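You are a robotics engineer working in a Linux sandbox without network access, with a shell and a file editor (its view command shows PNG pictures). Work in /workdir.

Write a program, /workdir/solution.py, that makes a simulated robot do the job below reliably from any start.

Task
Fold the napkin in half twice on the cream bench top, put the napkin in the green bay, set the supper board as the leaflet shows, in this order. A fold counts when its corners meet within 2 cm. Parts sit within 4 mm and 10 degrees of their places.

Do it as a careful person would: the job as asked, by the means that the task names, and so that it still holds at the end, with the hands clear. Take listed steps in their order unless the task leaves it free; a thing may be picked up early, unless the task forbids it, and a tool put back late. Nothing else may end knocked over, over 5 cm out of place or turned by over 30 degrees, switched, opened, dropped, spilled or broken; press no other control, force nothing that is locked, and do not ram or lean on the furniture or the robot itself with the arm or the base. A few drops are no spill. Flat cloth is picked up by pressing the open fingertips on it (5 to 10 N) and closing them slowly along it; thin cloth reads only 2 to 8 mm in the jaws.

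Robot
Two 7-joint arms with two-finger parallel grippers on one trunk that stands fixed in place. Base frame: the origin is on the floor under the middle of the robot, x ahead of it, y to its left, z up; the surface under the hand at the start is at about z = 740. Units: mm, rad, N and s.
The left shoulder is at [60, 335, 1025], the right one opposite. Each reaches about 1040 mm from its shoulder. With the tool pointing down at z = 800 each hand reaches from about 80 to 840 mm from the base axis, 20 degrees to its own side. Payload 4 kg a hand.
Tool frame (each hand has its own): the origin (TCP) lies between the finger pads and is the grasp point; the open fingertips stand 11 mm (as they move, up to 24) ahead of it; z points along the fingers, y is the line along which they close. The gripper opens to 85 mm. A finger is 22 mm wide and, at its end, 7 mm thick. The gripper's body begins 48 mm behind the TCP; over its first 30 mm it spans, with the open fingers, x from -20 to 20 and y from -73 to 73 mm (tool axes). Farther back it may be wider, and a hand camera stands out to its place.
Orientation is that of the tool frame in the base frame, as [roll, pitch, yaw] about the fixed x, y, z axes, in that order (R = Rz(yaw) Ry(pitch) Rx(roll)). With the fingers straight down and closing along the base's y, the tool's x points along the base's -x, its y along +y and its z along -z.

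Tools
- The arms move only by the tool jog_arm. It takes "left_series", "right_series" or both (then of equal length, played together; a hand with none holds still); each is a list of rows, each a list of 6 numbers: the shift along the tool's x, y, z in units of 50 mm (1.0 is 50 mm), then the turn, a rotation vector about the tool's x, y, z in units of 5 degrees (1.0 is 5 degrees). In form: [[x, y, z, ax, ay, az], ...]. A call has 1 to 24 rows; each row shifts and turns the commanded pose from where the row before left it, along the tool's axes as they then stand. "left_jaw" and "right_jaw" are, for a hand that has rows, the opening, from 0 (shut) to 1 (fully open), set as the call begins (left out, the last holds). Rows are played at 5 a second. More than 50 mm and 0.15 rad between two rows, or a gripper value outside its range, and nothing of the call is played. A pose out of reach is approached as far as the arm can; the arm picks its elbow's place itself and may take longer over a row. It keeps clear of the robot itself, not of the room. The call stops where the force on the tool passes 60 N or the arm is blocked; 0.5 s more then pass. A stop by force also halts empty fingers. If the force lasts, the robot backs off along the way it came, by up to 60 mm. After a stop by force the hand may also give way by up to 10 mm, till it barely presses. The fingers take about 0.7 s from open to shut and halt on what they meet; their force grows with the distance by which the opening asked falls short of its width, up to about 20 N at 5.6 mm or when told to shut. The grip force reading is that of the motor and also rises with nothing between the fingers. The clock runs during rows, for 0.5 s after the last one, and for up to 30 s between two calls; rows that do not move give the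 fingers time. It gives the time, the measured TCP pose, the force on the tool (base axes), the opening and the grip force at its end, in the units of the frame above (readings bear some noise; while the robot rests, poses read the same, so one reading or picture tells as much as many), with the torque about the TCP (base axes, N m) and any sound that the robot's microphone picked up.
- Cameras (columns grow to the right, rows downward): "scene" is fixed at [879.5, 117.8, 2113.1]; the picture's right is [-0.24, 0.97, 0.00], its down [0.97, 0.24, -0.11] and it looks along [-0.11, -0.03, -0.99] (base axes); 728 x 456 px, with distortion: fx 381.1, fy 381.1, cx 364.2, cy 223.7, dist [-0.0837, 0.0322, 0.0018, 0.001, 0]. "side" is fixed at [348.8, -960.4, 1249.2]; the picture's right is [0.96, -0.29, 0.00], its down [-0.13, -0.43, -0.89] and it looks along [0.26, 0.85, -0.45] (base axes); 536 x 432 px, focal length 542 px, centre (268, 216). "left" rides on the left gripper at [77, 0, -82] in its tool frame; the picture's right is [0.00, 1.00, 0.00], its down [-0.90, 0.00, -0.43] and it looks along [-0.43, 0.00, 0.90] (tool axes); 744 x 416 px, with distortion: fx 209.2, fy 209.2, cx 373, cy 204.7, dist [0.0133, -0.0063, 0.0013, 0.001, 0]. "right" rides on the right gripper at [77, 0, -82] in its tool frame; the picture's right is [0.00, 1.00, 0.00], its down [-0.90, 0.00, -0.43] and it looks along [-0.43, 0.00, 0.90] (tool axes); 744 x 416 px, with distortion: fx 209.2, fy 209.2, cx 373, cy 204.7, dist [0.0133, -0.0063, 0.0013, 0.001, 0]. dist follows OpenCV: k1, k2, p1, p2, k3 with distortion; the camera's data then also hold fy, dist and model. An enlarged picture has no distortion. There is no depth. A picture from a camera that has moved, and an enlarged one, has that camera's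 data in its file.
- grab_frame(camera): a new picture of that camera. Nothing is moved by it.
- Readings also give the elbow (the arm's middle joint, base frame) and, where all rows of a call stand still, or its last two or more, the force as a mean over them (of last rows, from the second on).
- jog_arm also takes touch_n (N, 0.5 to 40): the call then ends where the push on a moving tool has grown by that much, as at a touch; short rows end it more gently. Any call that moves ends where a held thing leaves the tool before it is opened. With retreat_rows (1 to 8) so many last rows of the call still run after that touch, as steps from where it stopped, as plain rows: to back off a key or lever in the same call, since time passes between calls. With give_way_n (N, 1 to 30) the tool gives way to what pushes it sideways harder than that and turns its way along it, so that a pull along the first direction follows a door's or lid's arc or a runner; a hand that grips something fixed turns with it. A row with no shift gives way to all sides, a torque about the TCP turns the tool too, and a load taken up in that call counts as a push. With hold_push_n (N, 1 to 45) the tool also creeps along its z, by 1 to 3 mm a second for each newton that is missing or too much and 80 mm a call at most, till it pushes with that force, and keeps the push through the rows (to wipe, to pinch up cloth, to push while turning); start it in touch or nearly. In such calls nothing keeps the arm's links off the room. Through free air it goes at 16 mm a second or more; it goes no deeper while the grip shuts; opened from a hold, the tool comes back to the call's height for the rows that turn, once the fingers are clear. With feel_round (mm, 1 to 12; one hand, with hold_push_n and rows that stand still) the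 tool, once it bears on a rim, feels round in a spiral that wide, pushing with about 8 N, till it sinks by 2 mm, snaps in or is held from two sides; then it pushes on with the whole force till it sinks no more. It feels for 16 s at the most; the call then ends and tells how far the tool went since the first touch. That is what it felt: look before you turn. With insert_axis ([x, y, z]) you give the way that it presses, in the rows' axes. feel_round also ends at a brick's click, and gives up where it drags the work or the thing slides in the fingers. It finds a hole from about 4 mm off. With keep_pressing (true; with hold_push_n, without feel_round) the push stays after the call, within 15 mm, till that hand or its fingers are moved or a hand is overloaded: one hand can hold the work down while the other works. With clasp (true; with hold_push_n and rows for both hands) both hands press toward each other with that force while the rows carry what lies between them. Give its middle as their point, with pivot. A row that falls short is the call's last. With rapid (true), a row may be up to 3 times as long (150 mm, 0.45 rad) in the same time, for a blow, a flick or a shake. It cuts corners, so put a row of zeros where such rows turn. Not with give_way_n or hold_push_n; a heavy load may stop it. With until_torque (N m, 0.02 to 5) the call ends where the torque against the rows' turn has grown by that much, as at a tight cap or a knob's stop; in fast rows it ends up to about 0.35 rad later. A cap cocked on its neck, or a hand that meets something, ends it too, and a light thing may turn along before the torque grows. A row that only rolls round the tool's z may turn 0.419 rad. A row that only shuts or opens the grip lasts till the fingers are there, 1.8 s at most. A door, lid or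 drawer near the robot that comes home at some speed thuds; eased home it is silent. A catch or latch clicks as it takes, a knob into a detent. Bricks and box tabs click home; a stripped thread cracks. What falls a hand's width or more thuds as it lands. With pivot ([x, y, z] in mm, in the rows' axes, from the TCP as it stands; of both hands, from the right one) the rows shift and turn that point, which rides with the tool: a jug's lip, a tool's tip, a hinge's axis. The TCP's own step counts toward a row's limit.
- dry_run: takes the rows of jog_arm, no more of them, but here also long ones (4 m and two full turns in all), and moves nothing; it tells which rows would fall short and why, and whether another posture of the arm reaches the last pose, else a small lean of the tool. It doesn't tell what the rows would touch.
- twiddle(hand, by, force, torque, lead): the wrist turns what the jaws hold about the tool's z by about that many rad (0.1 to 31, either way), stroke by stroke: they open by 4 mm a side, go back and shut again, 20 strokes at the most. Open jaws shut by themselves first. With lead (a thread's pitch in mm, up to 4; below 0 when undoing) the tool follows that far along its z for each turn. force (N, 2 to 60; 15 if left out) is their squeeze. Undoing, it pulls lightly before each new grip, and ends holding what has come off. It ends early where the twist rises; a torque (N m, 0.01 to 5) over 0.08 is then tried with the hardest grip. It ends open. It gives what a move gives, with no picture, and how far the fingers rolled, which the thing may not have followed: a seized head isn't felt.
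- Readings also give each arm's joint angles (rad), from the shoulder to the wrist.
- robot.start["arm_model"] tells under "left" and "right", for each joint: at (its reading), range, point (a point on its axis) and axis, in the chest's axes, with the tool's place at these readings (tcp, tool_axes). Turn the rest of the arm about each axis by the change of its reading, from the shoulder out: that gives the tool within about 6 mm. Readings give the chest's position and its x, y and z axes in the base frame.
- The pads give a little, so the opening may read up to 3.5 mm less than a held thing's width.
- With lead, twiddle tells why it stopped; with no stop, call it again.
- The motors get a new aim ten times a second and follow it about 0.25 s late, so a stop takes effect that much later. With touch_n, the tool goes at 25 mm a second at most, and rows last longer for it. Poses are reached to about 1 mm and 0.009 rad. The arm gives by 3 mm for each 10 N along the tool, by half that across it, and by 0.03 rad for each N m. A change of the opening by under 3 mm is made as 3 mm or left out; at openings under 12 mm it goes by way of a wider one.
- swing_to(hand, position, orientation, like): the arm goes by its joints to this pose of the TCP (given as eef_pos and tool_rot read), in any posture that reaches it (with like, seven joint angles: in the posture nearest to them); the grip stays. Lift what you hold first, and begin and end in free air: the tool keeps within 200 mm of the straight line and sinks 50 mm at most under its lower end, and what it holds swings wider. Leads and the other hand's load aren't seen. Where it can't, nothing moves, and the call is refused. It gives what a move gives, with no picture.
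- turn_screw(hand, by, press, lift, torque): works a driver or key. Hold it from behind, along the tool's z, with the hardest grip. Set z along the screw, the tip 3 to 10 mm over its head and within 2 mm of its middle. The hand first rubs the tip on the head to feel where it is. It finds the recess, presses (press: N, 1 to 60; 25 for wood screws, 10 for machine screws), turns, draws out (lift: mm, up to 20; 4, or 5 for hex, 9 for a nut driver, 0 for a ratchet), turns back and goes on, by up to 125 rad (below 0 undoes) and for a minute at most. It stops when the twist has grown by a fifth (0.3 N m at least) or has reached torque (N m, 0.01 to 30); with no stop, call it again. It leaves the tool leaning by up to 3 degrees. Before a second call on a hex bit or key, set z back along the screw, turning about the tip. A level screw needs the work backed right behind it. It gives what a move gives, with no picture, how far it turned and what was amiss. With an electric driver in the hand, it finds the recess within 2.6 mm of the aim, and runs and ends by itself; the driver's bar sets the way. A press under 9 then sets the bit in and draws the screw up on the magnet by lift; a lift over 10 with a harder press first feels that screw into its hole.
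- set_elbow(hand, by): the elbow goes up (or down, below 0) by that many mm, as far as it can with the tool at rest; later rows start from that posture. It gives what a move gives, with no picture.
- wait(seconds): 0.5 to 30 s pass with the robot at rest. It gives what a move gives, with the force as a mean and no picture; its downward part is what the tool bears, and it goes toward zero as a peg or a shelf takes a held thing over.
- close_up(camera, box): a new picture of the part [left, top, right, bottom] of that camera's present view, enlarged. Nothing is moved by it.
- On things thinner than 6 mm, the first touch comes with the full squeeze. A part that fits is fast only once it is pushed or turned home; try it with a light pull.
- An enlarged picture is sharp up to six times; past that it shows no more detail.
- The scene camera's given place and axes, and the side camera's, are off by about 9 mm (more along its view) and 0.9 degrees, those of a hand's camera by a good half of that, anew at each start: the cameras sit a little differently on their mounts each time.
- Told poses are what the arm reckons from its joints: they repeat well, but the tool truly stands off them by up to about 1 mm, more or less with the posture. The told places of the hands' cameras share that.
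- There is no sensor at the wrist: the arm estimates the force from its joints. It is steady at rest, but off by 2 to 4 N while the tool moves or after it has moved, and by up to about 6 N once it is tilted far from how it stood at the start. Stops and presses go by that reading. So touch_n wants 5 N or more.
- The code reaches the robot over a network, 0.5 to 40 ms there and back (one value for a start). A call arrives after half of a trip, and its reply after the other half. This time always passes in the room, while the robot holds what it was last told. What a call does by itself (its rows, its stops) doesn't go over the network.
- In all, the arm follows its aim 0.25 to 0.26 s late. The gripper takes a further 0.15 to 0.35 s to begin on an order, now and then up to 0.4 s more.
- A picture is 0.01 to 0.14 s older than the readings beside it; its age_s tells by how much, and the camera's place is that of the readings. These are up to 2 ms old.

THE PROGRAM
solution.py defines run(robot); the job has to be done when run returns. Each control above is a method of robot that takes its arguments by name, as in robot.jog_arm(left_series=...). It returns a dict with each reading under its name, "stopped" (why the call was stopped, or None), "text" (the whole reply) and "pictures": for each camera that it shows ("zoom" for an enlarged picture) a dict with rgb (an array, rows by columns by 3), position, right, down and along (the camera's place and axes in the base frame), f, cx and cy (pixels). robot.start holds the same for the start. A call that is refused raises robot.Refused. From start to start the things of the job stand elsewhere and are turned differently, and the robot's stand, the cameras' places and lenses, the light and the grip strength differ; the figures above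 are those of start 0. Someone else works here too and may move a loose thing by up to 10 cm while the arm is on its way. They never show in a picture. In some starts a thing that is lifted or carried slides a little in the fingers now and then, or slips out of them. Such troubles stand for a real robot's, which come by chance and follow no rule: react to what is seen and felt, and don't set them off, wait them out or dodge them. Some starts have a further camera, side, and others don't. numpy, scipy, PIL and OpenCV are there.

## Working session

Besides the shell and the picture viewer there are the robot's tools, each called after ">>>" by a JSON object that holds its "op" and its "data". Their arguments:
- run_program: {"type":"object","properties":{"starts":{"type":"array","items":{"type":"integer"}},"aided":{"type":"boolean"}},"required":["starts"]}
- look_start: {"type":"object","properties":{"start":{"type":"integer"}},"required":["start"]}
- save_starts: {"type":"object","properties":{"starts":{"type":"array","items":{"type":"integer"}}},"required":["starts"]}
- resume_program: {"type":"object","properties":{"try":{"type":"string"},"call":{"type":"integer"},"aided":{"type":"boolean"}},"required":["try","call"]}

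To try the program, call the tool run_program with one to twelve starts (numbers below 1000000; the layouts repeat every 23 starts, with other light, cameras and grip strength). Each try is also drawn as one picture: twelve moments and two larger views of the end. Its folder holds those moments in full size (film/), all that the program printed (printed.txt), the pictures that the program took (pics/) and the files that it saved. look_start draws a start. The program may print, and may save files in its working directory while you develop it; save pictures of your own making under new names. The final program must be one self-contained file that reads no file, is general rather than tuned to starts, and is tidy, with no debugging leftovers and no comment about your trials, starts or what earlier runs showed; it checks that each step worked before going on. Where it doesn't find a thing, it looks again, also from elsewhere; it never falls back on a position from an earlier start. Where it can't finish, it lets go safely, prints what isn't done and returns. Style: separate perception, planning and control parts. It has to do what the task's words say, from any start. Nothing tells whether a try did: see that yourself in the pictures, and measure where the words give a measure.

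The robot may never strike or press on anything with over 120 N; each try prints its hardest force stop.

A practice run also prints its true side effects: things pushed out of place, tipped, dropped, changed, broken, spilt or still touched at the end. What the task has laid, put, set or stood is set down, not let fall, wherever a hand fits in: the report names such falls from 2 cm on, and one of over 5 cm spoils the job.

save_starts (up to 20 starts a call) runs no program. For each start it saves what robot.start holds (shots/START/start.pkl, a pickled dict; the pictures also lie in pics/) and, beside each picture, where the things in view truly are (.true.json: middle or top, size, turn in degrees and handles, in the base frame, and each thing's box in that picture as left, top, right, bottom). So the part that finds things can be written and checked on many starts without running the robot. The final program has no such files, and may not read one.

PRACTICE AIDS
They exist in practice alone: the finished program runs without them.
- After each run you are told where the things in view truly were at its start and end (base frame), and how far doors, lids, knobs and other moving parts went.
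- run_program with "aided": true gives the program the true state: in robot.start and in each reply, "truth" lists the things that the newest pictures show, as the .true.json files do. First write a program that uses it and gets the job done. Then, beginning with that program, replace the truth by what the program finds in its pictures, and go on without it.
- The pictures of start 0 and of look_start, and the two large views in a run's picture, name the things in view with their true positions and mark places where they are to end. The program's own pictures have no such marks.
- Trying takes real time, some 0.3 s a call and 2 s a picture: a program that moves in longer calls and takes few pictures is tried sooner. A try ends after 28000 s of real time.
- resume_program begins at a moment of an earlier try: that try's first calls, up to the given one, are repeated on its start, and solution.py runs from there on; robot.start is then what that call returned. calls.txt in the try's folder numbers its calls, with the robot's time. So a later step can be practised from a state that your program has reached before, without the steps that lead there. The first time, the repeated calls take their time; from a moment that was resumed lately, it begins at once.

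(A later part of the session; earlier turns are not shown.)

```bash
cd /workdir && ls && wc -l src/*.py && cat src/9_job_cloth.py
```

```text
__pycache__
cal031.pkl
cal036.pkl
cl.sh
clothlib.py
cm.py
cz.py
dev.py
dev_board.py
dev_carrot.py
dev_cloth.py
dev_full.py
dev_load.py
devlib.py
e52.py
e55.py
e56.py
e57.py
e62.py
e63.py
e64.py
e67.py
e69.py
e70.py
e71.py
e72.py
e73.py
e74.py
e75.py
e76.py
e78.py
e80.py
e82.py
e83.py
e84.py
e85.py
e88.py
e90.py
e99.py
ed.py
ex.py
exp.py
exp_fold2.py
facelib.py
final.py
geo.py
lg.py
lib0.py
log.txt
lx.sh
mk.sh
mont.py
om.py
p1.py
p2.py
p3.py
p4.py
p5.py
p6.py
pics
pk.py
runs
shots
sol_097.py
solution.py
src
src_073
src_077
src_079
src_082
src_085
src_086
src_088
src_091
src_092
src_097
st.py
st1.py
start0
t1.py
t10.py
t11.py
t12.py
t13.py
t14.py
t15.py
t2.py
t20.py
t21.py
t22.py
t23.py
t24.py
t25.py
t26.py
t3.py
t30.py
t31.py
t32.py
t33.py
t34.py
t35.py
t36.py
t37.py
t38.py
t39.py
t4.py
t40.py
t41.py
t5.py
t6.py
t7.py
t8.py
t9.py
tru.py
v
zm.py
   132 src/1_geometry.py
   128 src/2_things.py
   425 src/3_perception.py
   234 src/4_perception_cloth.py
   230 src/5_planning.py
   413 src/6_planning_cloth.py
   248 src/7_control.py
   378 src/8_job_board.py
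   404 src/9_job_cloth.py
  2592 total
ROUNDS = 20         # moves that it may take to bring a hem to the front edge
ATTEMPTS = 6        # tries at each fold
NAPKIN_STEPS = ("the first fold", "the second fold", "the napkin in the bay")


class Folder:
    """Folds the napkin twice and lays it in the bay.

    For each fold a hem is slid out over the bench's front edge. Both hands take it by its faces, let
    the cloth hang, draw it onto the bench over that edge, and bring the hem down on the opposite one.
    """

    def __init__(self, place, world):
        self.place, self.rig, self.room = place, place.rig, Room(world)
        self.middle = self.find()
        self.hands = sorted(HANDS, key=lambda hand: -norm(self.middle - self.rig.arms[hand].shoulder))
        self.hand = self.hands[1]
        self.arm, self.side = self.rig.arms[self.hand], SIDES[HANDS.index(self.hand)]
        self.front = self.locate_front()
        self.last = None    # the latest pull on the crumpled napkin
        self.done = 0       # how many of the napkin's steps are done

    def find(self):
        """Where the napkin lies, as the scene camera shows it, or else a hand's over either end of the bench."""
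        rig, bench = self.rig, self.place.bench
        for end in (None, 330, -330, 0):
            if end is None:
                rig.rest(*HANDS)
                view = rig.look("scene")
            else:
                point = bench.out([-120, end, 0])
                hand = min(HANDS, key=lambda each: norm(point - rig.arms[each].shoulder))
                rig.rest(other(hand))
                view = rig.view_past_fingers(hand, point, 620)
            try:
                return Cloth(view, bench, 620).middle
            except Unseen:
                continue
        raise Failure("the napkin was not found")

    def locate_front(self):
        """A frame on the bench's front edge, near the napkin."""
        rough = self.place.bench.along(-BENCH_SIZE[0] / 2)
        rough = rough.along(0, rough.into(self.middle)[1])
        for inward, distance in ((60, 340), (110, 450), (160, 560)):
            front = find_front(self.rig.view_past_fingers(self.hand, rough.out([inward, 0, 0]), distance), rough)
            if front is not None:
                DBG("front", FRONT(front), rough.into(front.p))
                return front
        raise Failure("the bench's front edge was not found")

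    def view(self, point, height, distance, hand=None):
        """The napkin, as it shows from above a point."""
        hand = hand or self.hand
        self.rig.rest(other(hand))
        view = self.rig.view_past_fingers(hand, point, distance)
        cloth = Cloth(view, Pose.level(point, self.front.yaw, height), 380)
        DBG(SNAPC(view, cloth, self.place.bench))
        return cloth

    def look(self, height=2.0, distances=(620, 620, 680), hand=None):
        """The whole napkin, seen from above."""
        for distance in distances:
            try:
                cloth = self.view(self.middle, height, distance, hand)
            except Unseen:
                self.middle = self.find()
                cloth = self.view(self.middle, height, distance, hand)
            self.middle = (cloth.outline.min(0) + cloth.outline.max(0)) / 2
            if cloth.whole:
                break
        return cloth

    def sight(self, hem):
        """A close look at a hem that should lie about so."""
        self.middle = hem.frame.out([100, 0, 0])
        hem = self.view(hem.frame.out([70, 0, 0]), hem.height, 260 + hem.half).hem(hem, self.front)
        DBG("  hem", self.front.into(hem.corners())[:, :2].round().tolist(), np.round(hem.flaws), LOCAL(self.front))
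        return hem

    # ------------------------------------------------------------ moving it on the bench

    def pull(self, cloth):
        """Pinches a corner of the crumpled napkin and draws it along, so that the napkin opens."""
        rig, hand = self.rig, self.hand
        pull = self.last = plan_opening(self.arm, self.room, cloth, self.last)
        if pull is None:
            return
        DBG("  pull", self.front.into(pull.points[np.linspace(0, len(pull.points) - 1, 4).astype(int)])[:, :2].round().astype(int).tolist())
        for inward, opening in ((0, 42), (12, 54), (-6, 48)):
            if rig.drag(hand, pull.poses(self.arm, inward), opening, 8, 22):
                self.middle = pull.points[-1] - 160 * toward(pull.headings[-1])
                break
        rig.unpinch(hand, 38)

    def peel(self, hem):
        """Undoes a fold far enough to lay bare the hem beneath."""
        rig, hand = self.rig, self.hand
        DBG("PEEL", Spy.me.n)
        for opening in (34, 28, 40):
            if rig.drag(hand, plan_peel(self.arm, hem, opening), opening, 5, 18):
                break
        rig.unpinch(hand, 22)

    def slide(self, ways, opening, push):
        """Presses on the cloth with each hand that has a way, and takes it through that way's frames."""
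        DBG("  slide", {h: self.front.into([w[0].p, w[-1].p])[:, :2].round().astype(int).tolist() for h, w in ways.items()})
        self.rig.stroke({hand: shove_poses(self.rig.arms[hand], ways[hand], opening) for hand in self.hands if hand in ways},
                        opening, push)

    def shove(self, *frames, hand=None):
        """Slides the folded napkin as a whole through these frames."""
        self.slide({hand or self.hand: between(*frames)}, 66, 4)
        self.middle = frames[-1].p

    def overhang(self, hem, station):
        """Slides a hem that lies near a station till it hangs over the front edge. Returns it as it then lies, or None."""
        goal, half = station.along(-LIP), hem.half
        for attempt in range(4):
            misses = goal.into(hem.corners())
            if not outside(misses[:, 0], -11 - 3 * attempt, 6).any() and abs(misses[:, 1].mean()) < 16:
                return hem
            if hem.whole:
                ways, hem = plan_slide(self.rig.arms, hem, goal)
                self.slide(ways, 10, 6)
            else:
                self.shove(hem.frame.along(68, 0, hem.height), goal.along(68, 0, hem.height))
            hem = self.sight(hem.at(goal))
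            if abs(hem.half - half) > 20:
                break
        return None

    def fetch(self, bare):
        """Brings a whole hem over the front edge: the one that was left bare, if any, or else the best.

        Returns it, with the flaws that it showed while it lay flat.
        """
        station = plan_station(self.rig.arms, self.room, self.front, self.front.p, SIDE / 2)
        goal = station.along(-LIP)
        if bare is not None:
            hem = self.sight(bare)
            hanging = self.overhang(hem, station) if hem.whole else None
            if hanging is not None:
                return replace(hanging, flaws=np.maximum(hem.flaws, hanging.flaws))
        for _ in range(ROUNDS):
            cloth = self.look()
            hem = min(cloth.hems(), key=lambda each: distances(each, goal).sum() + 30 * max(each.fault - 6, 0), default=None)
            DBG("  hems", hem and (self.front.into(hem.corners())[:, :2].round().tolist(), hem.flaws))
            if hem is None:
                self.pull(cloth)
                continue
            ways, after = plan_slide(self.rig.arms, hem, goal)
            if distances(after, goal).max() > 1:
                self.slide(ways, 10, 6)
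                self.middle = after.frame.out([130, 0, 0])
                continue
            hem = cloth.hem(hem, self.front)
            hanging = self.overhang(hem, station)
            if hanging is not None:
                return replace(hanging, flaws=np.maximum(hem.flaws, hanging.flaws))
        raise Failure("no hem of the napkin could be laid bare")

    # ------------------------------------------------------------ holding it by its faces

    def carry(self, clamps, frame, stops, step=22.0):
        """Takes the hands through stops in a frame. Returns whether they all got to the last."""
        ways = {clamp.hand: clamp.poses(frame, stops) for clamp in clamps}
        self.rig.follow(ways, step=step)
        self.rig.pause(ways, 2)
        DBG("   at", stops[-1], [(round(norm(self.rig.pose(h).p - w[-1].p)), self.rig.width(h)) for h, w in ways.items()])
        return all(self.rig.is_at(hand, way[-1]) for hand, way in ways.items())

    def take(self, clamps, frame, hold):
        """Closes the fingers on the cloth that hangs over the front edge. Returns whether they all hold it."""
        rig, hands = self.rig, [clamp.hand for clamp in clamps]
        entries = {clamp.hand: clamp.entry(frame) for clamp in clamps}
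        for hand in sorted(hands, key=self.hands.index):
            if not rig.swing(hand, entries[hand][0]):
                rig.hover(hand, entries[hand][0], JAWS, 200)
            DBG("   over", hand, np.round(rig.reading[hand + "_joint angles"], 2).tolist())
        rig.follow(entries, step=20, opening=JAWS)
        if all(rig.is_at(hand, entries[hand][-1]) for hand in hands):
            rig.follow({clamp.hand: clamp.scoop(frame, hold) for clamp in clamps}, step=6.5)
            for stop in CLOSING[1:]:
                rig.follow({clamp.hand: [clamp.under(hold, *stop)] for clamp in clamps}, step=5, opening=stop[2])
            rig.grip(hands, 0)
            DBG("   shut", [(rig.width(c.hand), rig.pose(c.hand).p - c.pose(hold, 0, 1).p, rig.reading[c.hand + "_ft_force"]) for c in clamps], TIPV(rig, self.hand if self.hand in hands else hands[0]), LOCAL(self.front))
            if rig.holds(*hands):
                return True
            rig.follow({clamp.hand: [clamp.under(hold, *CLOSING[2])] for clamp in clamps}, step=5, opening=CLOSING[2][2])
        DBG("   not taken", [rig.pose(h).p - entries[h][-1].p for h in hands])
        rig.follow({hand: poses[-2::-1] for hand, poses in entries.items()}, step=20)
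        return False

    def lower_hem(self, expected):
        """The hem that lies beneath the hands. A corner is judged by its own hand's camera, or of a short hem by either."""
        views = {hand: self.rig.look(hand) for hand in HANDS}
        corners = []
        for hand, side in zip(HANDS, SIDES):
            near = expected.frame.along(30, side * (expected.half - 30), expected.height)
            found = [(expected.frame.out([0, side * expected.half, 0]), SIDE)]
            for camera in [hand] if expected.whole else HANDS:
                with suppress(Unseen):
                    found.append(Cloth(views[camera], near, 110).corner(expected, side, self.front))
            corners.append(min(found, key=lambda corner: corner[1]))
        points, flaws = zip(*corners)
        return Hem.between(*points, flaws)

    def double(self, hem, allowed):
        """Takes up a hem that hangs over the front edge, and lays it on the opposite one.

        If either is out of true by more than is allowed, it is laid well short of the other, which is
        then left bare to be taken next. Returns the lower hem, and whether the fold was made.
        """
        rig = self.rig
        frame = self.front.along(0, self.front.into(hem.frame.p)[1])
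        tucked = hem.whole and hem.fault > allowed      # then the corners are left free to fall open
        clamps = plan_clamps(rig.arms, self.room, frame, hem.half - 42 * tucked)[1]
        hold = hold_frame(hem, self.front)
        if not self.take(clamps, frame, hold):
            return hem, False
        DBG("TAKEN", Spy.me.n)
        for stops in (HANGING, RAISING, RAISING):
            self.carry(clamps, frame, stops)
            DBG("   hang", SIDEV(rig, frame.out([-20, 0, 150]), 330), LOCAL(self.front))
            self.carry(clamps, frame, DRAPING + shifted(LAYING, SLACK * hem.whole))
            lower = self.lower_hem(Hem(frame.along(34), hem.half))
            DBG("   lower", self.front.into(lower.corners())[:, :2].round().tolist(), np.round(lower.flaws), SIDEV(rig, frame.out([80, 0, 30]), 240), LOCAL(self.front))
            made = rig.holds(*HANDS) and max(hem.fault, lower.fault) < allowed
            if lower.fault < allowed or not rig.holds(*HANDS):
                break
        if made:
            wider = np.clip(lower.half - hem.half, -5, 4)
            clamps = [replace(clamp, y=clamp.y + side * wider) for clamp, side in zip(clamps, SIDES)]
        target = (lower.frame if made else frame.along(180)) @ hem.frame.inverse() @ hold
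        self.carry(clamps, target, LANDING, 12)
        DBG("   down", LOCAL(self.front))
        rig.pause(HANDS, 4, 16)
        self.carry(clamps, target, LEAVING, 14)
        rig.rest(*self.hands)
        self.middle = frame.out([100, 0, 0])
        return lower, made

    # ------------------------------------------------------------ the folds

    def locate(self, yaw, height, hand=None):
        """Looks at the folded napkin. Returns the look, and the frame of its outline whose x axis is nearest to a direction."""
        cloth = self.look(height, (420, 540) if height < 6 else (340, 480), hand)
        frame = cloth.box()[0]
        return cloth, Pose.level(frame.p, yaw + wrap(frame.yaw - yaw, np.pi / 2), height)

    def fold_once(self):
        """Makes the first fold. Returns the strip's frame, with x from its open edge to its closed one."""
        lower = None
        for attempt in range(ATTEMPTS):
            lower, made = self.double(self.fetch(lower), 9 + attempt)
            if made:
                cloth, strip = self.locate(self.front.yaw, 5)
                flaws = [cloth.gap(strip.along(-75, side * 154), side, 1) for side in SIDES] + [cloth.askew(*STRIP)]
                DBG("FOLD1", Spy.me.n, np.round(flaws), LOCAL(self.front))
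                if max(flaws) < 19 + attempt:
                    return strip
                self.peel(lower)
        raise Failure("the first fold could not be made to meet")

    def fold_again(self, strip):
        """Makes the second fold. Returns the square's frame, with x from its open corner to its closed one."""
        station = plan_station(self.rig.arms, self.room, self.front, strip.p, STRIP[0] / 2)
        pivot = min(stations(self.room, self.front, strip.p, 172), key=lambda each: norm(each.p - strip.p)).along(178, 0, 5)
        turn = -self.side * np.pi / 2
        self.shove(strip, pivot.along(-15).turned(turn / 3), pivot.turned(turn), station.along(STRIP[1] / 2 - LIP, 0, 5).turned(turn))
        lower = Hem(station.along(-LIP), STRIP[0] / 2)
        DBG("TURNED", Spy.me.n)
        for attempt in range(ATTEMPTS):
            hem = self.sight(lower)
            hem = self.overhang(hem, station) if abs(hem.half - STRIP[0] / 2) < 12 else None
            if hem is None:
                break
            lower, made = self.double(hem, 13 + attempt)
            if made:
                cloth, square = self.locate(self.front.yaw, 8)
                flaws = cloth.gap(square.along(-75, self.side * 75), self.side, 2), cloth.askew(*SQUARE)
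                DBG("FOLD2", Spy.me.n, np.round(flaws), LOCAL(self.front))
                if max(flaws) < 21 + attempt:
                    return square.turned(-self.side * np.pi / 4)
                self.peel(lower)
        raise Unfolded("the second fold could not be made to meet")

    # ------------------------------------------------------------ to the bay

    def diamond(self, yaw, height=8.0, hand=None):
        """The folded napkin's frame, with x along the diagonal that is nearest to a direction."""
        return self.locate(yaw + np.pi / 4, height, hand)[1].turned(-np.pi / 4)

    def choose_delivery(self, square):
        """The best way to the bay that the arm's joints allow."""
        rig = self.rig
        plans = plan_deliveries(rig.arms, self.room, self.front, square.p)
        for plan in plans:
            hand = plan.clamp.hand
            rig.rest(other(hand))
            if rig.swing(hand, plan.clamp.entry(plan.station)[0]) and rig.could_follow(hand, plan.rehearsal()):
                break
        else:
            plan = plans[0]
        rig.rest(*HANDS)
        return plan

    def deliver(self, square):
        """Takes the folded napkin by its open corner, so that its corners stay together, and lays it in the bay."""
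        rig = self.rig
        plan = self.choose_delivery(square)
        hand, goal = plan.clamp.hand, plan.station.along(SQUARE_DIAGONAL / 2 - APEX, 0, 8)
        self.shove(square, goal.along(45), goal)
        for _ in range(ATTEMPTS):
            square = self.diamond(goal.yaw)
            x, y, _ = goal.into(square.p)
            DBG("  diamond", Spy.me.n, round(x), round(y), round(np.degrees(wrap(square.yaw - goal.yaw))), LOCAL(self.front))
            if abs(x) > 7 or abs(y) > 20 or abs(wrap(square.yaw - goal.yaw)) > 0.12:
                self.shove(square, goal)
                continue
            station = plan.station.along(0, plan.station.into(square.out([APEX - SQUARE_DIAGONAL / 2, 0, 0]))[1])
            rig.rest(other(hand))
            if self.take([plan.clamp], station, station.along(-3)):
                break
        else:
            raise Failure("the folded napkin could not be taken up")
        plan.bed = plan.bed.along(-x - 3).turned(goal.yaw - square.yaw)
        rig.move(hand, *plan.way(station), step=25, turn=0.1)
        self.bed(plan)
        self.settle_in_bay(hand)

    def bed(self, plan):
        """Lays the napkin, which hangs over the bay, down in it."""
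        rig, clamp = self.rig, plan.clamp
        top = clamp.poses(plan.bed, BEDDING[:1])[0]
        for _ in range(2):
            rig.pause([clamp.hand], 3)
            DBG("   over bay", rig.width(clamp.hand), round(norm(rig.pose(clamp.hand).p - top.p)), np.round(rig.reading[clamp.hand + "_joint angles"], 2).tolist(), SIDEV(rig, plan.bed.out([120, 0, 120]), 300), LOCAL(plan.bed))
            if not rig.holds(clamp.hand):
                raise Unfolded("the napkin slipped out on its way to the bay")
            if norm(rig.pose(clamp.hand).p - top.p) < 70 and self.carry([clamp], plan.bed, BEDDING, 14):
                break
            rig.move(clamp.hand, top, step=20)
            rig.swing(clamp.hand, top)
        else:
            raise Failure("the bay is out of reach")
        DBG("   bedded", SIDEV(rig, plan.bed.out([70, 0, 20]), 220), LOCAL(plan.bed))
        rig.pause([clamp.hand], 4, 20)
        self.carry([clamp], plan.bed, QUITTING, 12)
        rig.rest(clamp.hand)

    def settle_in_bay(self, hand):
        """Makes sure that the napkin lies flat within the bay's walls."""
        board = self.place.board
        bay = Pose.level(board.out(BAY_MIDDLE), board.yaw, DECK + 8)
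        for _ in range(4):
            self.middle = bay.p
            cloth, square = self.locate(bay.yaw, DECK + 8, hand)
            beyond = np.abs(bay.into(cloth.outline)[:, :2]).max() - BAY_HALF
            DBG("  in bay", Spy.me.n, bay.into(square.p)[:2], round(np.degrees(wrap(square.yaw - bay.yaw))), round(beyond), round(cloth.askew(*SQUARE)), LOCAL(bay))
            if cloth.askew(*SQUARE) > 25 or norm(flat(square.p - bay.p)) > 60:
                break
            if beyond < -2:
                return
            self.shove(square, bay, hand=hand)
        raise Failure("the napkin does not lie folded in the bay")

    def fold_and_deliver(self):
        for _ in range(3):
            try:
                strip = self.fold_once()
                self.done = 1
                square = self.fold_again(strip)
                self.done = 2
                self.deliver(square)
                self.done = 3
                return
            except Unfolded as mishap:
                reason = str(mishap)
                DBG("the napkin: again", reason)
                self.done, self.last = 0, None
                self.middle = self.find()
        raise Failure(reason)


def run(robot):
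    rig, folder, setter = Rig(robot), None, None
    try:
        place = Workplace(rig)
        DBG('CAL[%r] = %r' % ((round(float(rig.lenses['left'].f), 1), round(float(rig.lenses['scene'].f), 1)), {c: (rig.mounts[c].round(4).tolist(), rig.tints[c].round(3).tolist()) for c in rig.mounts}))
        setter = Setter(place)
        setter.survey([step.kind for step in LEAFLET])
        folder = Folder(place, setter.world())
        folder.fold_and_deliver()
        DBG("DONE", Spy.me.n, Spy.me.time)
        setter.set_board()
    except (Failure, robot.Refused) as failure:
        left = [*NAPKIN_STEPS[folder.done if folder else 0:],
                *(f"the {step.kind.name}" for step in LEAFLET if not setter or step not in setter.seated)]
        print(f"Stopped, as {failure}. Not done: {', '.join(left)}.")
        DBG("the job failed:", failure)
    with suppress(robot.Refused):
        rig.stand_down()
```

```bash
cd /workdir && cat src/6_planning_cloth.py
```

```text
# ---------------------------------------------------------------- the napkin: pulling and sliding it

OVERHANG = 110.0    # how far past the bench's end a corner may be drawn
LEG = 170.0         # the longest slide between two looks


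def fingertips(point, axes, opening=0.0):
    """The tool's pose that puts the lowest part of its fingertips at a point."""
    low = np.clip(-axes[2, :2] / 0.05, -1, 1) * (0.9 * PAD, 5)
    return Pose(point - axes @ [*low, tip_length(opening)], axes)


class Room:
    """Where on the bench top there is room for the napkin."""

    def __init__(self, world):
        self.world, self.bench = world, world.bench

    def inside(self, points, aside=0.0):
        """How far points lie within the bench's edges; `aside` moves its two ends out."""
        return (np.divide(BENCH_SIZE, 2) + (0, aside) - np.abs(self.bench.into(points)[..., :2])).min(-1)

    def free_side(self, near, margin=0.0):
        """The way to the end of the bench, near a point, that nothing stands on, and where along it that end begins."""
        columns, board = self.world.columns[1:], self.world.board
        way = self.bench.R[:, 1] * np.sign((near - board.p) @ self.bench.R[:, 1])
        return way, np.max(columns[:, :2] @ way[:2] + columns[:, 2], initial=board.p @ way + BOARD_HALF[0] + margin)

    def free_end(self, points, near, aside=0.0):
        """How far points lie within that end of the bench."""
        way, limit = self.free_side(near, 40)
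        return np.minimum(points @ way - limit, self.inside(points, aside))


def least_lean(arm, points, sides, opening=0.0):
    """How much the tool must lean toward `sides` to put its fingertips at points; arrays broadcast."""
    leans = np.arange(0, 1.5, 0.025)
    offset = (points - arm.shoulder)[..., None, :]
    length = WRIST + tip_length(opening)
    stretch = np.sqrt((offset[..., 0] - length * np.sin(leans) * np.cos(sides)[..., None]) ** 2
                      + (offset[..., 1] - length * np.sin(leans) * np.sin(sides)[..., None]) ** 2
                      + (offset[..., 2] + length * np.cos(leans)) ** 2)
    return np.where(stretch < REACH - 3, leans, 2.0).min(-1)


def held_pose(arm, held, point, axes):
    """The tool's pose with what it holds at a point, tilted as little as the arm's reach allows."""
    sides = arm.outward(point) + np.pi / 2 + np.radians(np.arange(-80, 81, 5))
    tilts = -(np.arange(0, 1.5, 0.02)[:, None, None] * toward(sides)).reshape(-1, 3)
    options = Rotation.from_rotvec(tilts).as_matrix() @ axes
    stretch = np.linalg.norm(point - options @ (held + (0, 0, WRIST)) - arm.shoulder, axis=1)
    best = options[np.argmin((tilts ** 2).sum(1) + np.maximum(stretch - REACH, 0))]
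    return Pose(point - best @ held, best)


@dataclass
class Pull:
    """A pull on the napkin: the points that the fingers pass, and which way its corner points at each."""
    points: np.ndarray
    headings: np.ndarray

    def poses(self, arm, inward=0.0, height=22.0):
        """The tool's pose for the pinch, `inward` from the first point, and its poses on the way."""
        spot, turns = self.points[0], self.headings - self.headings[0]
        twists = turns - [wrap(arm.outward(point) - arm.outward(spot)) for point in self.points]

        def effort(offset):
            side = self.headings[0] + offset
            twist = np.abs(wrap(side - arm.outward(spot)) + twists).max()
            return (least_lean(arm, spot, np.array(side)) + 0.4 * abs(wrap(offset, np.pi))
                    + 0.05 * twist + 2 * max(0.0, twist - 2.5))

        side = self.headings[0] + min(np.arange(16) * np.pi / 8, key=effort)
        grasp = spot - inward * toward(self.headings[0])
        pinch = fingertips(grasp, tool_axes(side, float(least_lean(arm, grasp, np.array(side)))))
        return [pinch] + [held_pose(arm, pinch.into(spot), point + UP * height, tool_axes(side + turn))
                          for point, turn in zip(self.points[1:], turns[1:])]


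def plan_pull(arm, room, cloth, tip, worth, overhang=OVERHANG):
    """The score of the best pull on a tip, and that pull.

    The napkin is taken to follow like a trailer. `worth` rates pulls by how far they turn the napkin
    and how far they draw it out. It may pass the bench's ends by `overhang`.
    """
    start = tip.spot
    offsets, bends, breaks = (each.ravel() for each in np.meshgrid(
        np.radians(np.arange(-90, 91, 10)), np.linspace(-0.008, 0.008, 17), (0, 8, 16)))
    points, axles = np.tile(start, (len(bends), 1)), np.tile(above(cloth.middle), (len(bends), 1))
    length = np.full(len(bends), norm(start - axles[0]))
    first, heading = bearing(start - axles[0]), tip.outward + offsets
    width = np.abs((cloth.outline - cloth.middle) @ toward(first + np.pi / 2)).max()
    tail = cloth.depth(cloth.middle, first)
    gain, alive = np.zeros(len(bends)), np.ones(len(bends), bool)
    trace, best = [(points, np.zeros(len(bends)))], (0.0, 0, 0)

    def margins(ahead):
        aside = np.cross(UP, ahead) * np.minimum(width + 0.15 * gain, max(width, 190))[:, None]
        body = np.stack([axles + aside, axles - aside, axles - ahead * tail, points + INSET * ahead, points], 1)
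        return room.free_end(body, cloth.middle, overhang) + (15, 15, 15, -20, -50)

    slack = np.minimum(margins(toward(first + gain)), 0)
    for index in range(1, 33):
        heading = heading + 20 * bends * (index > breaks)
        points = points + 20 * toward(heading)
        reach = np.linalg.norm(points - axles, axis=1)
        ahead = (points - axles) / reach[:, None]
        alive &= reach > length - 25
        more = np.maximum(reach - length, 0)
        gain, length = gain + more, np.minimum(length + 0.4 * more, np.maximum(length, DIAGONAL / 2 - INSET))
        axles = points - ahead * np.minimum(reach, length)[:, None]
        alive &= ((margins(ahead) > slack - 8).all(1) & (room.bench.into(points)[:, 0] < 200)
                  & (np.linalg.norm((points - arm.shoulder)[:, :2], axis=1) < REACH + 230))
        turns = trace[-1][1] + wrap(bearing(ahead) - first - trace[-1][1])
        trace.append((points, turns))
        scores = (worth(turns, gain) - 2 * index - 20 * np.abs(offsets) - 1000 * np.abs(bends)
                  - 0.4 * np.maximum(-room.inside(points), 0))
        scores[~alive | (np.abs(turns) > 2.7)] = -1
        best = max(best, (scores.max(), int(scores.argmax()), index))
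    score, choice, count = best
    points, turns = (np.array([step[k][choice] for step in trace[:count + 1]]) for k in (0, 1))
    return score, Pull(points, tip.outward + turns)


def plan_opening(arm, room, cloth, last):
    """The pull that is likeliest to open the napkin further, or None. `last` is the pull before it, if any.

    One that ends away from the robot is preferred, for the hem that trails then faces the front edge.
    """
    tips = [tip for tip in cloth.tips() if room.inside(tip.spot, OVERHANG + 40) > 10]
    options = [(0.0, None)]
    for tip in tips[:6]:
        wanted = 2 * (DIAGONAL - cloth.depth(tip.p, tip.outward)) + 40

        def worth(turns, gain):
            return np.minimum(gain, wanted) * (1 + 0.2 * np.cos(tip.outward + turns - room.bench.yaw))

        score, pull = plan_pull(arm, room, cloth, tip, worth, OVERHANG if last else -25)
        trust = 1.0 if tip.lattice > 0.55 else 0.7 if tip.true else 0.2
        fresh = last is None or norm(tip.spot - last.points[-1]) > 70
        options.append((score * trust * (1.0 if fresh else 0.25), pull))
    return max(options, key=price)[1]


def plan_peel(arm, hem, opening):
    """The pinch on the top layer at a hem, and the tool poses that turn that layer back like a page."""
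    spot, inward = above(hem.frame.out([25, 0, 0])), hem.frame.R[:, 0]
    side = arm.outward(spot) + wrap(hem.frame.yaw + np.pi / 2 - arm.outward(spot), np.pi)
    pinch = fingertips(spot, tool_axes(side, float(least_lean(arm, spot, np.array(side), opening))))
    stops = ((10, 40, 0), (55, 92, 0.1), (125, 110, 0.2), (190, 75, 0.3), (225, 24, 0.3))
    return [pinch.raised(5)] + [held_pose(arm, pinch.into(spot), spot + run * inward + height * UP,
                                          rot(tilt * np.cross(inward, UP)) @ pinch.R) for run, height, tilt in stops]


def shove_poses(arm, frames, opening):
    """Tool poses that press on the cloth and take it along through these frames."""
    points = np.array([frame.p for frame in frames])
    turns = np.unwrap([frame.yaw for frame in frames])
    options = [arm.outward(points.mean(0)) + offset + turns - turns.mean() for offset in np.radians([0, 20, -20, 40, -40])]
    sides = min(options, key=lambda each: least_lean(arm, points, each, opening).max())
    lean = least_lean(arm, points, sides, opening).max()
    return [fingertips(point, tool_axes(side, lean), opening) for point, side in zip(points, sides)]


def between(*frames):
    """Frames at short steps along the way through these."""
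    return [frames[0]] + [first.blend(second, share) for first, second in zip(frames, frames[1:]) for share in np.arange(1, 6) / 5]


def strain(arm, points):
    """The lean that it takes an arm to press on the farthest of these points."""
    return float(least_lean(arm, points, arm.outward(points)).max())


def distances(hem, goal):
    """How far a hem's corners are from their places, if it is to lie in a frame."""
    return np.linalg.norm(hem.corners() - hem.at(goal).corners(), axis=1)


def plan_slide(arms, hem, goal):
    """One slide that takes a whole hem toward a frame.

    Returns the frames that each pressing hand goes through, and the hem as it should then lie. Both
    hands slide a corner each if they reach; else one draws a corner, and the other corner trails.
    """
    aim = hem.frame.blend(goal, min(1.0, LEG / max(distances(hem, goal).max(), 1.0)))
    depths = np.where(aim.into(hem.corners())[:, 0] < -4, 125, 48)      # cloth can be pulled, but not pushed
    ways = {hand: [frame.along(depth, side * (hem.half - 25 + 0.6 * index)) for index, frame in enumerate(between(hem.frame, aim))]
            for hand, side, depth in zip(HANDS, SIDES, depths)}
    if (max(strain(arms[hand], np.array([frame.p for frame in way])) for hand, way in ways.items()) < 0.75
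            and abs(wrap(hem.frame.yaw - goal.yaw)) < 1.2):
        return ways, hem.at(aim)
    corners, goals, options = hem.corners(), hem.at(goal.along(55)).corners(), []
    for hand, index, turn, length in product(HANDS, (0, 1), np.radians(np.arange(-30, 111, 10)), np.arange(50, LEG + 1, 30)):
        side, ends = SIDES[index], corners.copy()
        shift = length * toward(hem.frame.yaw + side * (np.pi / 2 + turn))
        for _ in range(8):
            ends[index] += shift / 8
            ends[1 - index] = ends[index] + 2 * hem.half * unit(ends[1 - index] - ends[index])
        start, after = hem.frame.along(35, side * (hem.half - 30)), Hem.between(*ends)
        end = after.frame.along(35, side * (hem.half - 30))
        cost = (np.linalg.norm(ends - goals, axis=1).sum() + 300 * max(0.0, strain(arms[hand], np.array([start.p, end.p])) - 0.4)
                + 5 * np.maximum(30 - goal.into(ends)[:, 0], 0).sum() + 5 * np.maximum(np.abs(goal.into(ends)[:, 1]) - np.maximum(
                    np.abs(goal.into(corners)[:, 1]), hem.half), 0).sum())
        options.append((cost, {hand: between(start, end)}, after))
    return min(options, key=price)[1:]


# ---------------------------------------------------------------- the napkin: holding it by both faces

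LIP = 21.0          # how far a hem is made to hang over the bench's front edge
DOUBLE_LIP = 17.0   # and one of two layers, the lower of which droops more
APEX = 33.0         # and the corner of the folded napkin
NEAREST = 295.0     # the nearest that the wrist should come to the shoulder
PLATE = ((50.0, 0.0), (118.0, 455.0))   # middle and half sizes of the plate that the arms stand on, level with the bench

# Stops of the lower fingertip: x from the front edge, height, and the opening. It comes in under the drooping
# hem and swings that up, then stays put as the fingers close. It never slides inward, or the cloth would buckle.
JAWS = 64.0
DEPTH = 17.0        # how far within a hem the fingertips end
PLOUGH = 40.0       # a curled corner buckles if it is lifted straight, so the finger rises this far beside it
BENEATH = ((-14, -36, JAWS), (-4, -33, JAWS))
CLOSING = ((-3, -5, JAWS), (-3, -4, 46), (-3, -3, 29), (-3, -1, 14), (-3, 1, 0))
# Stops of the shut fingertips: x from the front edge, height, and the tilt that is wished for.
HANGING = ((0, 50, 0.3), (-10, 150, 0.5), (-30, 325, 1.2))
DRAPING = ((-30, 235, 1.2), (50, 230, 1.2))
LAYING = ((130, 195, 1.0), (220, 160, 0.75), (205, 130, 0.7), (150, 115, 0.7), (100, 75, 0.7))
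SLACK = 16.0        # how much farther a single layer is drawn, since it sags more
RAISING = ((150, 130, 0.7), (130, 240, 0.8), (50, 325, 1.0), (-30, 325, 1.2))
# The same, with x from where the fingertips end.
LANDING = ((18, 42, 0.7), (3, 28, 0.7), (6, 18, 0.7))
LEAVING = ((-36, 32, 0.7), (-50, 130, 0.7))
BEDDING = ((220, 260, 0.8), (220, 195, 0.8), (185, 172, 0.8), (135, 148, 0.8), (85, 112, 0.8), (38, 65, 0.9), (10, 34, 0.9), (0, 22, 0.9))
QUITTING = ((-32, 48, 0.9), (-45, 130, 0.9))


@dataclass
class Clamp:
    """A hand's hold on both faces of the cloth, in a level frame whose x axis points into the cloth.

    The fingers stand at `y`, swung about their closing line. They tilt about the frame's y axis alone.
    """
    hand: str
    arm: Arm
    y: float
    swing: float
    tilt: float     # as it takes hold
    facing: int     # the sign of y on the camera's side
    plough: float   # how far the lower finger goes along under the hem, outward to its place

    @property
    def rising(self):
        """The same where the lower finger rises. The hand gets there mostly by swinging about its wrist."""
        inward = np.sign(self.swing) * self.plough
        return replace(self, y=self.y + inward, swing=self.swing + inward / 400)

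    @property
    def back(self):
        """How far the middle of the fingertips stays behind a stop's x, so that their corner does."""
        return 3 + PAD * abs(np.sin(self.swing))

    def under(self, frame, x, height, opening):
        """The tool's pose with the foremost corner of its lower fingertip at a stop."""
        shut = self.pose(frame, x + 3, height)
        return shut.along(0, np.sign(shut.R[2, 1]) * opening / 2, tip_length(0) - tip_length(opening))

    def entry(self, frame):
        """The tool's poses from over the front edge down past the hem. It comes in the way that it points."""
        low = self.rising.under(frame, *BENEATH[0])
        back = low.moved(-28 / np.cos(self.swing) * toward(frame.yaw + self.swing))
        return [self.pose(frame, 10, 190, self.tilt + 0.25), back.raised(90), back, low]

    def scoop(self, frame, hold):
        """The tool's poses that swing the hem up. The finger rubs to and fro, so that no layer sticks on it."""
        first, last = np.array(BENEATH[1]), np.array(CLOSING[0])
        return [self.rising.under(frame.blend(hold, share).along(0, aside), *first + share * (last - first))
                for share, aside in zip(np.linspace(0, 1, 9), (0, 6, -6, 6, -6, 6, -6, 6, 0))] + [self.under(hold, *last)]

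    def pose(self, frame, x, height, tilt=None):
        axes = (frame.R @ rot([0, self.tilt if tilt is None else tilt, 0]) @ spin(self.swing)
                @ np.array([[0, 0, 1], [self.facing, 0, 0], [0, self.facing, 0]]))
        return Pose(frame.out([x - self.back, self.y, height]) - tip_length(0) * axes[:, 2], axes)

    def tilts(self, frame, stops):
        """The tilts nearest to those wished for that the arm reaches with its gripper off the surface, and their cost."""
        x, height, wish = np.array(stops, float).T[..., None]
        tilts, length = np.arange(0.1, 1.35, 0.025), WRIST + tip_length(0)
        ahead, down = np.cos(self.swing) * np.cos(tilts), np.cos(self.swing) * np.sin(tilts)
        shoulder = frame.into(self.arm.shoulder)
        stretch = np.sqrt((x - self.back - length * ahead - shoulder[0]) ** 2 + (height + length * down - shoulder[2]) ** 2
                          + (self.y - length * np.sin(self.swing) - shoulder[1]) ** 2)
        sunk = 68 * np.cos(tilts) - 72 * down - height + 4
        costs = 0.3 * np.abs(tilts - wish) + 0.05 * outside(stretch, NEAREST, REACH - 5) + 0.5 * np.maximum(sunk, 0)
        return tilts[costs.argmin(1)], costs.min(1).sum()

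    def poses(self, frame, stops):
        return [self.pose(frame, x, height, tilt) for (x, height, _), tilt in zip(stops, self.tilts(frame, stops)[0])]

    def width(self):
        """How far the hand's camera stands out toward the other hand."""
        return 100 * np.cos(self.swing) - 96 * abs(np.sin(self.swing))


def shifted(stops, by):
    return tuple((x + by, height, tilt) for x, height, tilt in stops)


def outside(values, low, high):
    return np.maximum(np.maximum(low - values, values - high), 0)


def taking_cost(arms, room, clamp, frame):
    """How awkward it is to take hold at the front edge: for the arm's reach, the robot's body and what stands beside the bench."""
    wrist = lathe([(46, z) for z in range(-120, -361, -40)], 8)
    poses = clamp.entry(frame) + [clamp.under(frame, *CLOSING[0])]
    points = np.vstack([pose.out(np.vstack([gripper_points(JAWS), wrist])) for pose in poses[2:]])
    plate = np.maximum((np.abs(points[:, :2] - PLATE[0]) - PLATE[1]).max(1), points[:, 2] - TOP)
    bases = [np.linalg.norm((points - arm.shoulder)[:, :2], axis=1).min() - 50 for arm in arms.values()]
    beside = np.maximum(BENCH_SIZE[1] / 2 - np.abs(room.bench.into(points)[:, 1]), points[:, 2] - TOP)
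    stretch = np.array([clamp.arm.stretch(pose) for pose in poses])
    return (0.1 * outside(np.array([plate.min(), beside.min(), *bases]), 18, np.inf).sum()
            + 0.05 * outside(stretch, NEAREST - 15, REACH).sum() + 1.2 * (clamp.tilt - 0.25) + 0.6 * clamp.swing ** 2)


def clamp_options(arms, room, frame, hand, reach, inward=1, plough=0.0):
    """The ways for a hand to take hold of cloth that ends so far to its side of a frame, each with its cost.

    Its camera is on the other hand's side, unless `inward` is -1.
    """
    side = SIDES[HANDS.index(hand)]
    for swing, tilt in product(np.arange(0.1, 1.01, 0.1), (0.25, 0.4, 0.55, 0.7)):
        clamp = Clamp(hand, arms[hand], side * max(reach - 15 - 12 * swing, 0), -side * swing, tilt, -side * inward, plough)
        yield taking_cost(arms, room, clamp, frame), clamp


def hold_frame(hem, front):
    """The frame, in place of one on the front edge, in which the fingers close on a hem that hangs over it."""
    x, y, _ = front.into(hem.corners()).T
    return Hem.between(*front.out(np.c_[np.minimum(x + DEPTH + 3, 0), y, np.zeros(2)])).frame


def plan_clamps(arms, room, frame, half, ploughing=None):
    """The cost of folding from a hem that overhangs the front edge at a frame, and each hand's hold for that.

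    Of a hem of two layers, `ploughing` is the hand at the open corner.
    """
    stops = HANGING + DRAPING + shifted(LAYING, SLACK * (half > SIDE / 3)) + shifted(LANDING, 45)
    options = [[(cost + clamp.tilts(frame, stops)[1], clamp)
                for cost, clamp in clamp_options(arms, room, frame, hand, half, plough=PLOUGH * (hand == ploughing))]
               for hand in HANDS]
    return min(((left[0] + right[0] + 0.1 * max(0.0, 18 + left[1].width() + right[1].width() - left[1].y + right[1].y),
                 (left[1], right[1])) for left, right in product(*options)), key=price)


def stations(room, front, near, half):
    """The frames on the front edge, at the bench's free end, with this much room to each side."""
    way, limit = room.free_side(near)
    first = limit - front.p @ way + half + 22
    last = (room.bench.p - front.p) @ way + BENCH_SIZE[1] / 2 - half
    return [front.moved(way * shift) for shift in np.arange(first, max(last, first + 1), 20)]


def plan_station(arms, room, front, near, half, ploughing=None):
    """The frame on the front edge from which a hem of this half length is best folded."""
    frames = stations(room, front, near, half)
    costs = [plan_clamps(arms, room, frame, half, ploughing)[0] + max(0.0, 0.3 - 0.2 * index) + norm(frame.p - near) / 1500
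             for index, frame in enumerate(frames)]
    DBG("  station", half, front.into(frames[np.argmin(costs)].p)[1].round(), np.round(costs, 1).tolist())
    return frames[np.argmin(costs)]


@dataclass
class Delivery:
    """How the folded napkin goes to the bay. Both frames are where its open corner is held, with x along its diagonal."""
    clamp: Clamp
    station: Pose
    bed: Pose

    def way(self, station):
        """The tool's poses from the front edge to over the bay."""
        top = BEDDING[0][1] + DECK
        start, end = station.along(30), self.bed.along(BEDDING[0][0], 0, -DECK)
        carry = [pose for frame in between(start, end)[:-1] for pose in self.clamp.poses(frame, [(0, top, 0.8)])]
        return self.clamp.poses(station, HANGING[:2]) + carry + self.clamp.poses(self.bed, BEDDING[:1])

    def rehearsal(self):
        """The tool's poses in outline, from before it takes hold till it has let go."""
        return [*self.clamp.entry(self.station)[2:], *self.way(self.station), *self.clamp.poses(self.bed, BEDDING[3::2] + QUITTING)]


def plan_deliveries(arms, room, front, near):
    """The ways to lay the folded napkin in the bay, the best first: one for each hand, side of its camera and diagonal."""
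    world, options = room.world, {}
    bay = Pose.level(world.board.out(BAY_MIDDLE), world.board.yaw, DECK)
    beds = [bay.turned(np.pi / 4 + turn * np.pi / 2).along(APEX - SQUARE_DIAGONAL / 2 + 3) for turn in range(4)]
    for hand, inward, station in product(HANDS, SIDES, stations(room, front, near, SQUARE_DIAGONAL / 2 + 15)[::2]):
        for cost, clamp in clamp_options(arms, room, station, hand, 0, inward):
            cost += clamp.tilts(station, HANGING[:2] + ((30, 272, 0.8),))[1] + norm(station.p - near) / 1500 - 0.15 * inward
            for index, bed in enumerate(beds):
                bedding = clamp.tilts(bed, BEDDING + QUITTING)[1] + 0.2 * wrap(bed.yaw - front.yaw) ** 2
                options.setdefault((hand, inward, index), []).append((cost + bedding, Delivery(clamp, station, bed)))

    def crowding(plan):
        """Grows as the gripper comes near a part in the end, or the arm has to pan far on the way."""
        points = np.vstack([pose.out(gripper_points(16)[24:]) for pose in plan.clamp.poses(plan.bed, BEDDING[-1:] + QUITTING[:1])])
        pans = [plan.clamp.arm.outward(pose.out([0, 0, -WRIST])) for pose in plan.way(plan.station)]
        return 0.1 * max(0.0, 10 - world.clearance(points)) + max(0.0, np.ptp(np.unwrap(pans)) - 1.2)

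    best = [min(((cost + crowding(plan), plan) for cost, plan in sorted(group, key=price)[:30]), key=price)
            for group in options.values()]
    best.sort(key=price)
    DBG("  delivery", [(p.clamp.hand[0], round(c, 2), p.clamp.facing, round(p.clamp.swing, 1), p.clamp.tilt, round(front.into(p.station.p)[1]), round(np.degrees(wrap(p.bed.yaw - front.yaw)))) for c, p in best[:5]])
    return [plan for cost, plan in best if cost < best[0][0] + 2.5]
```

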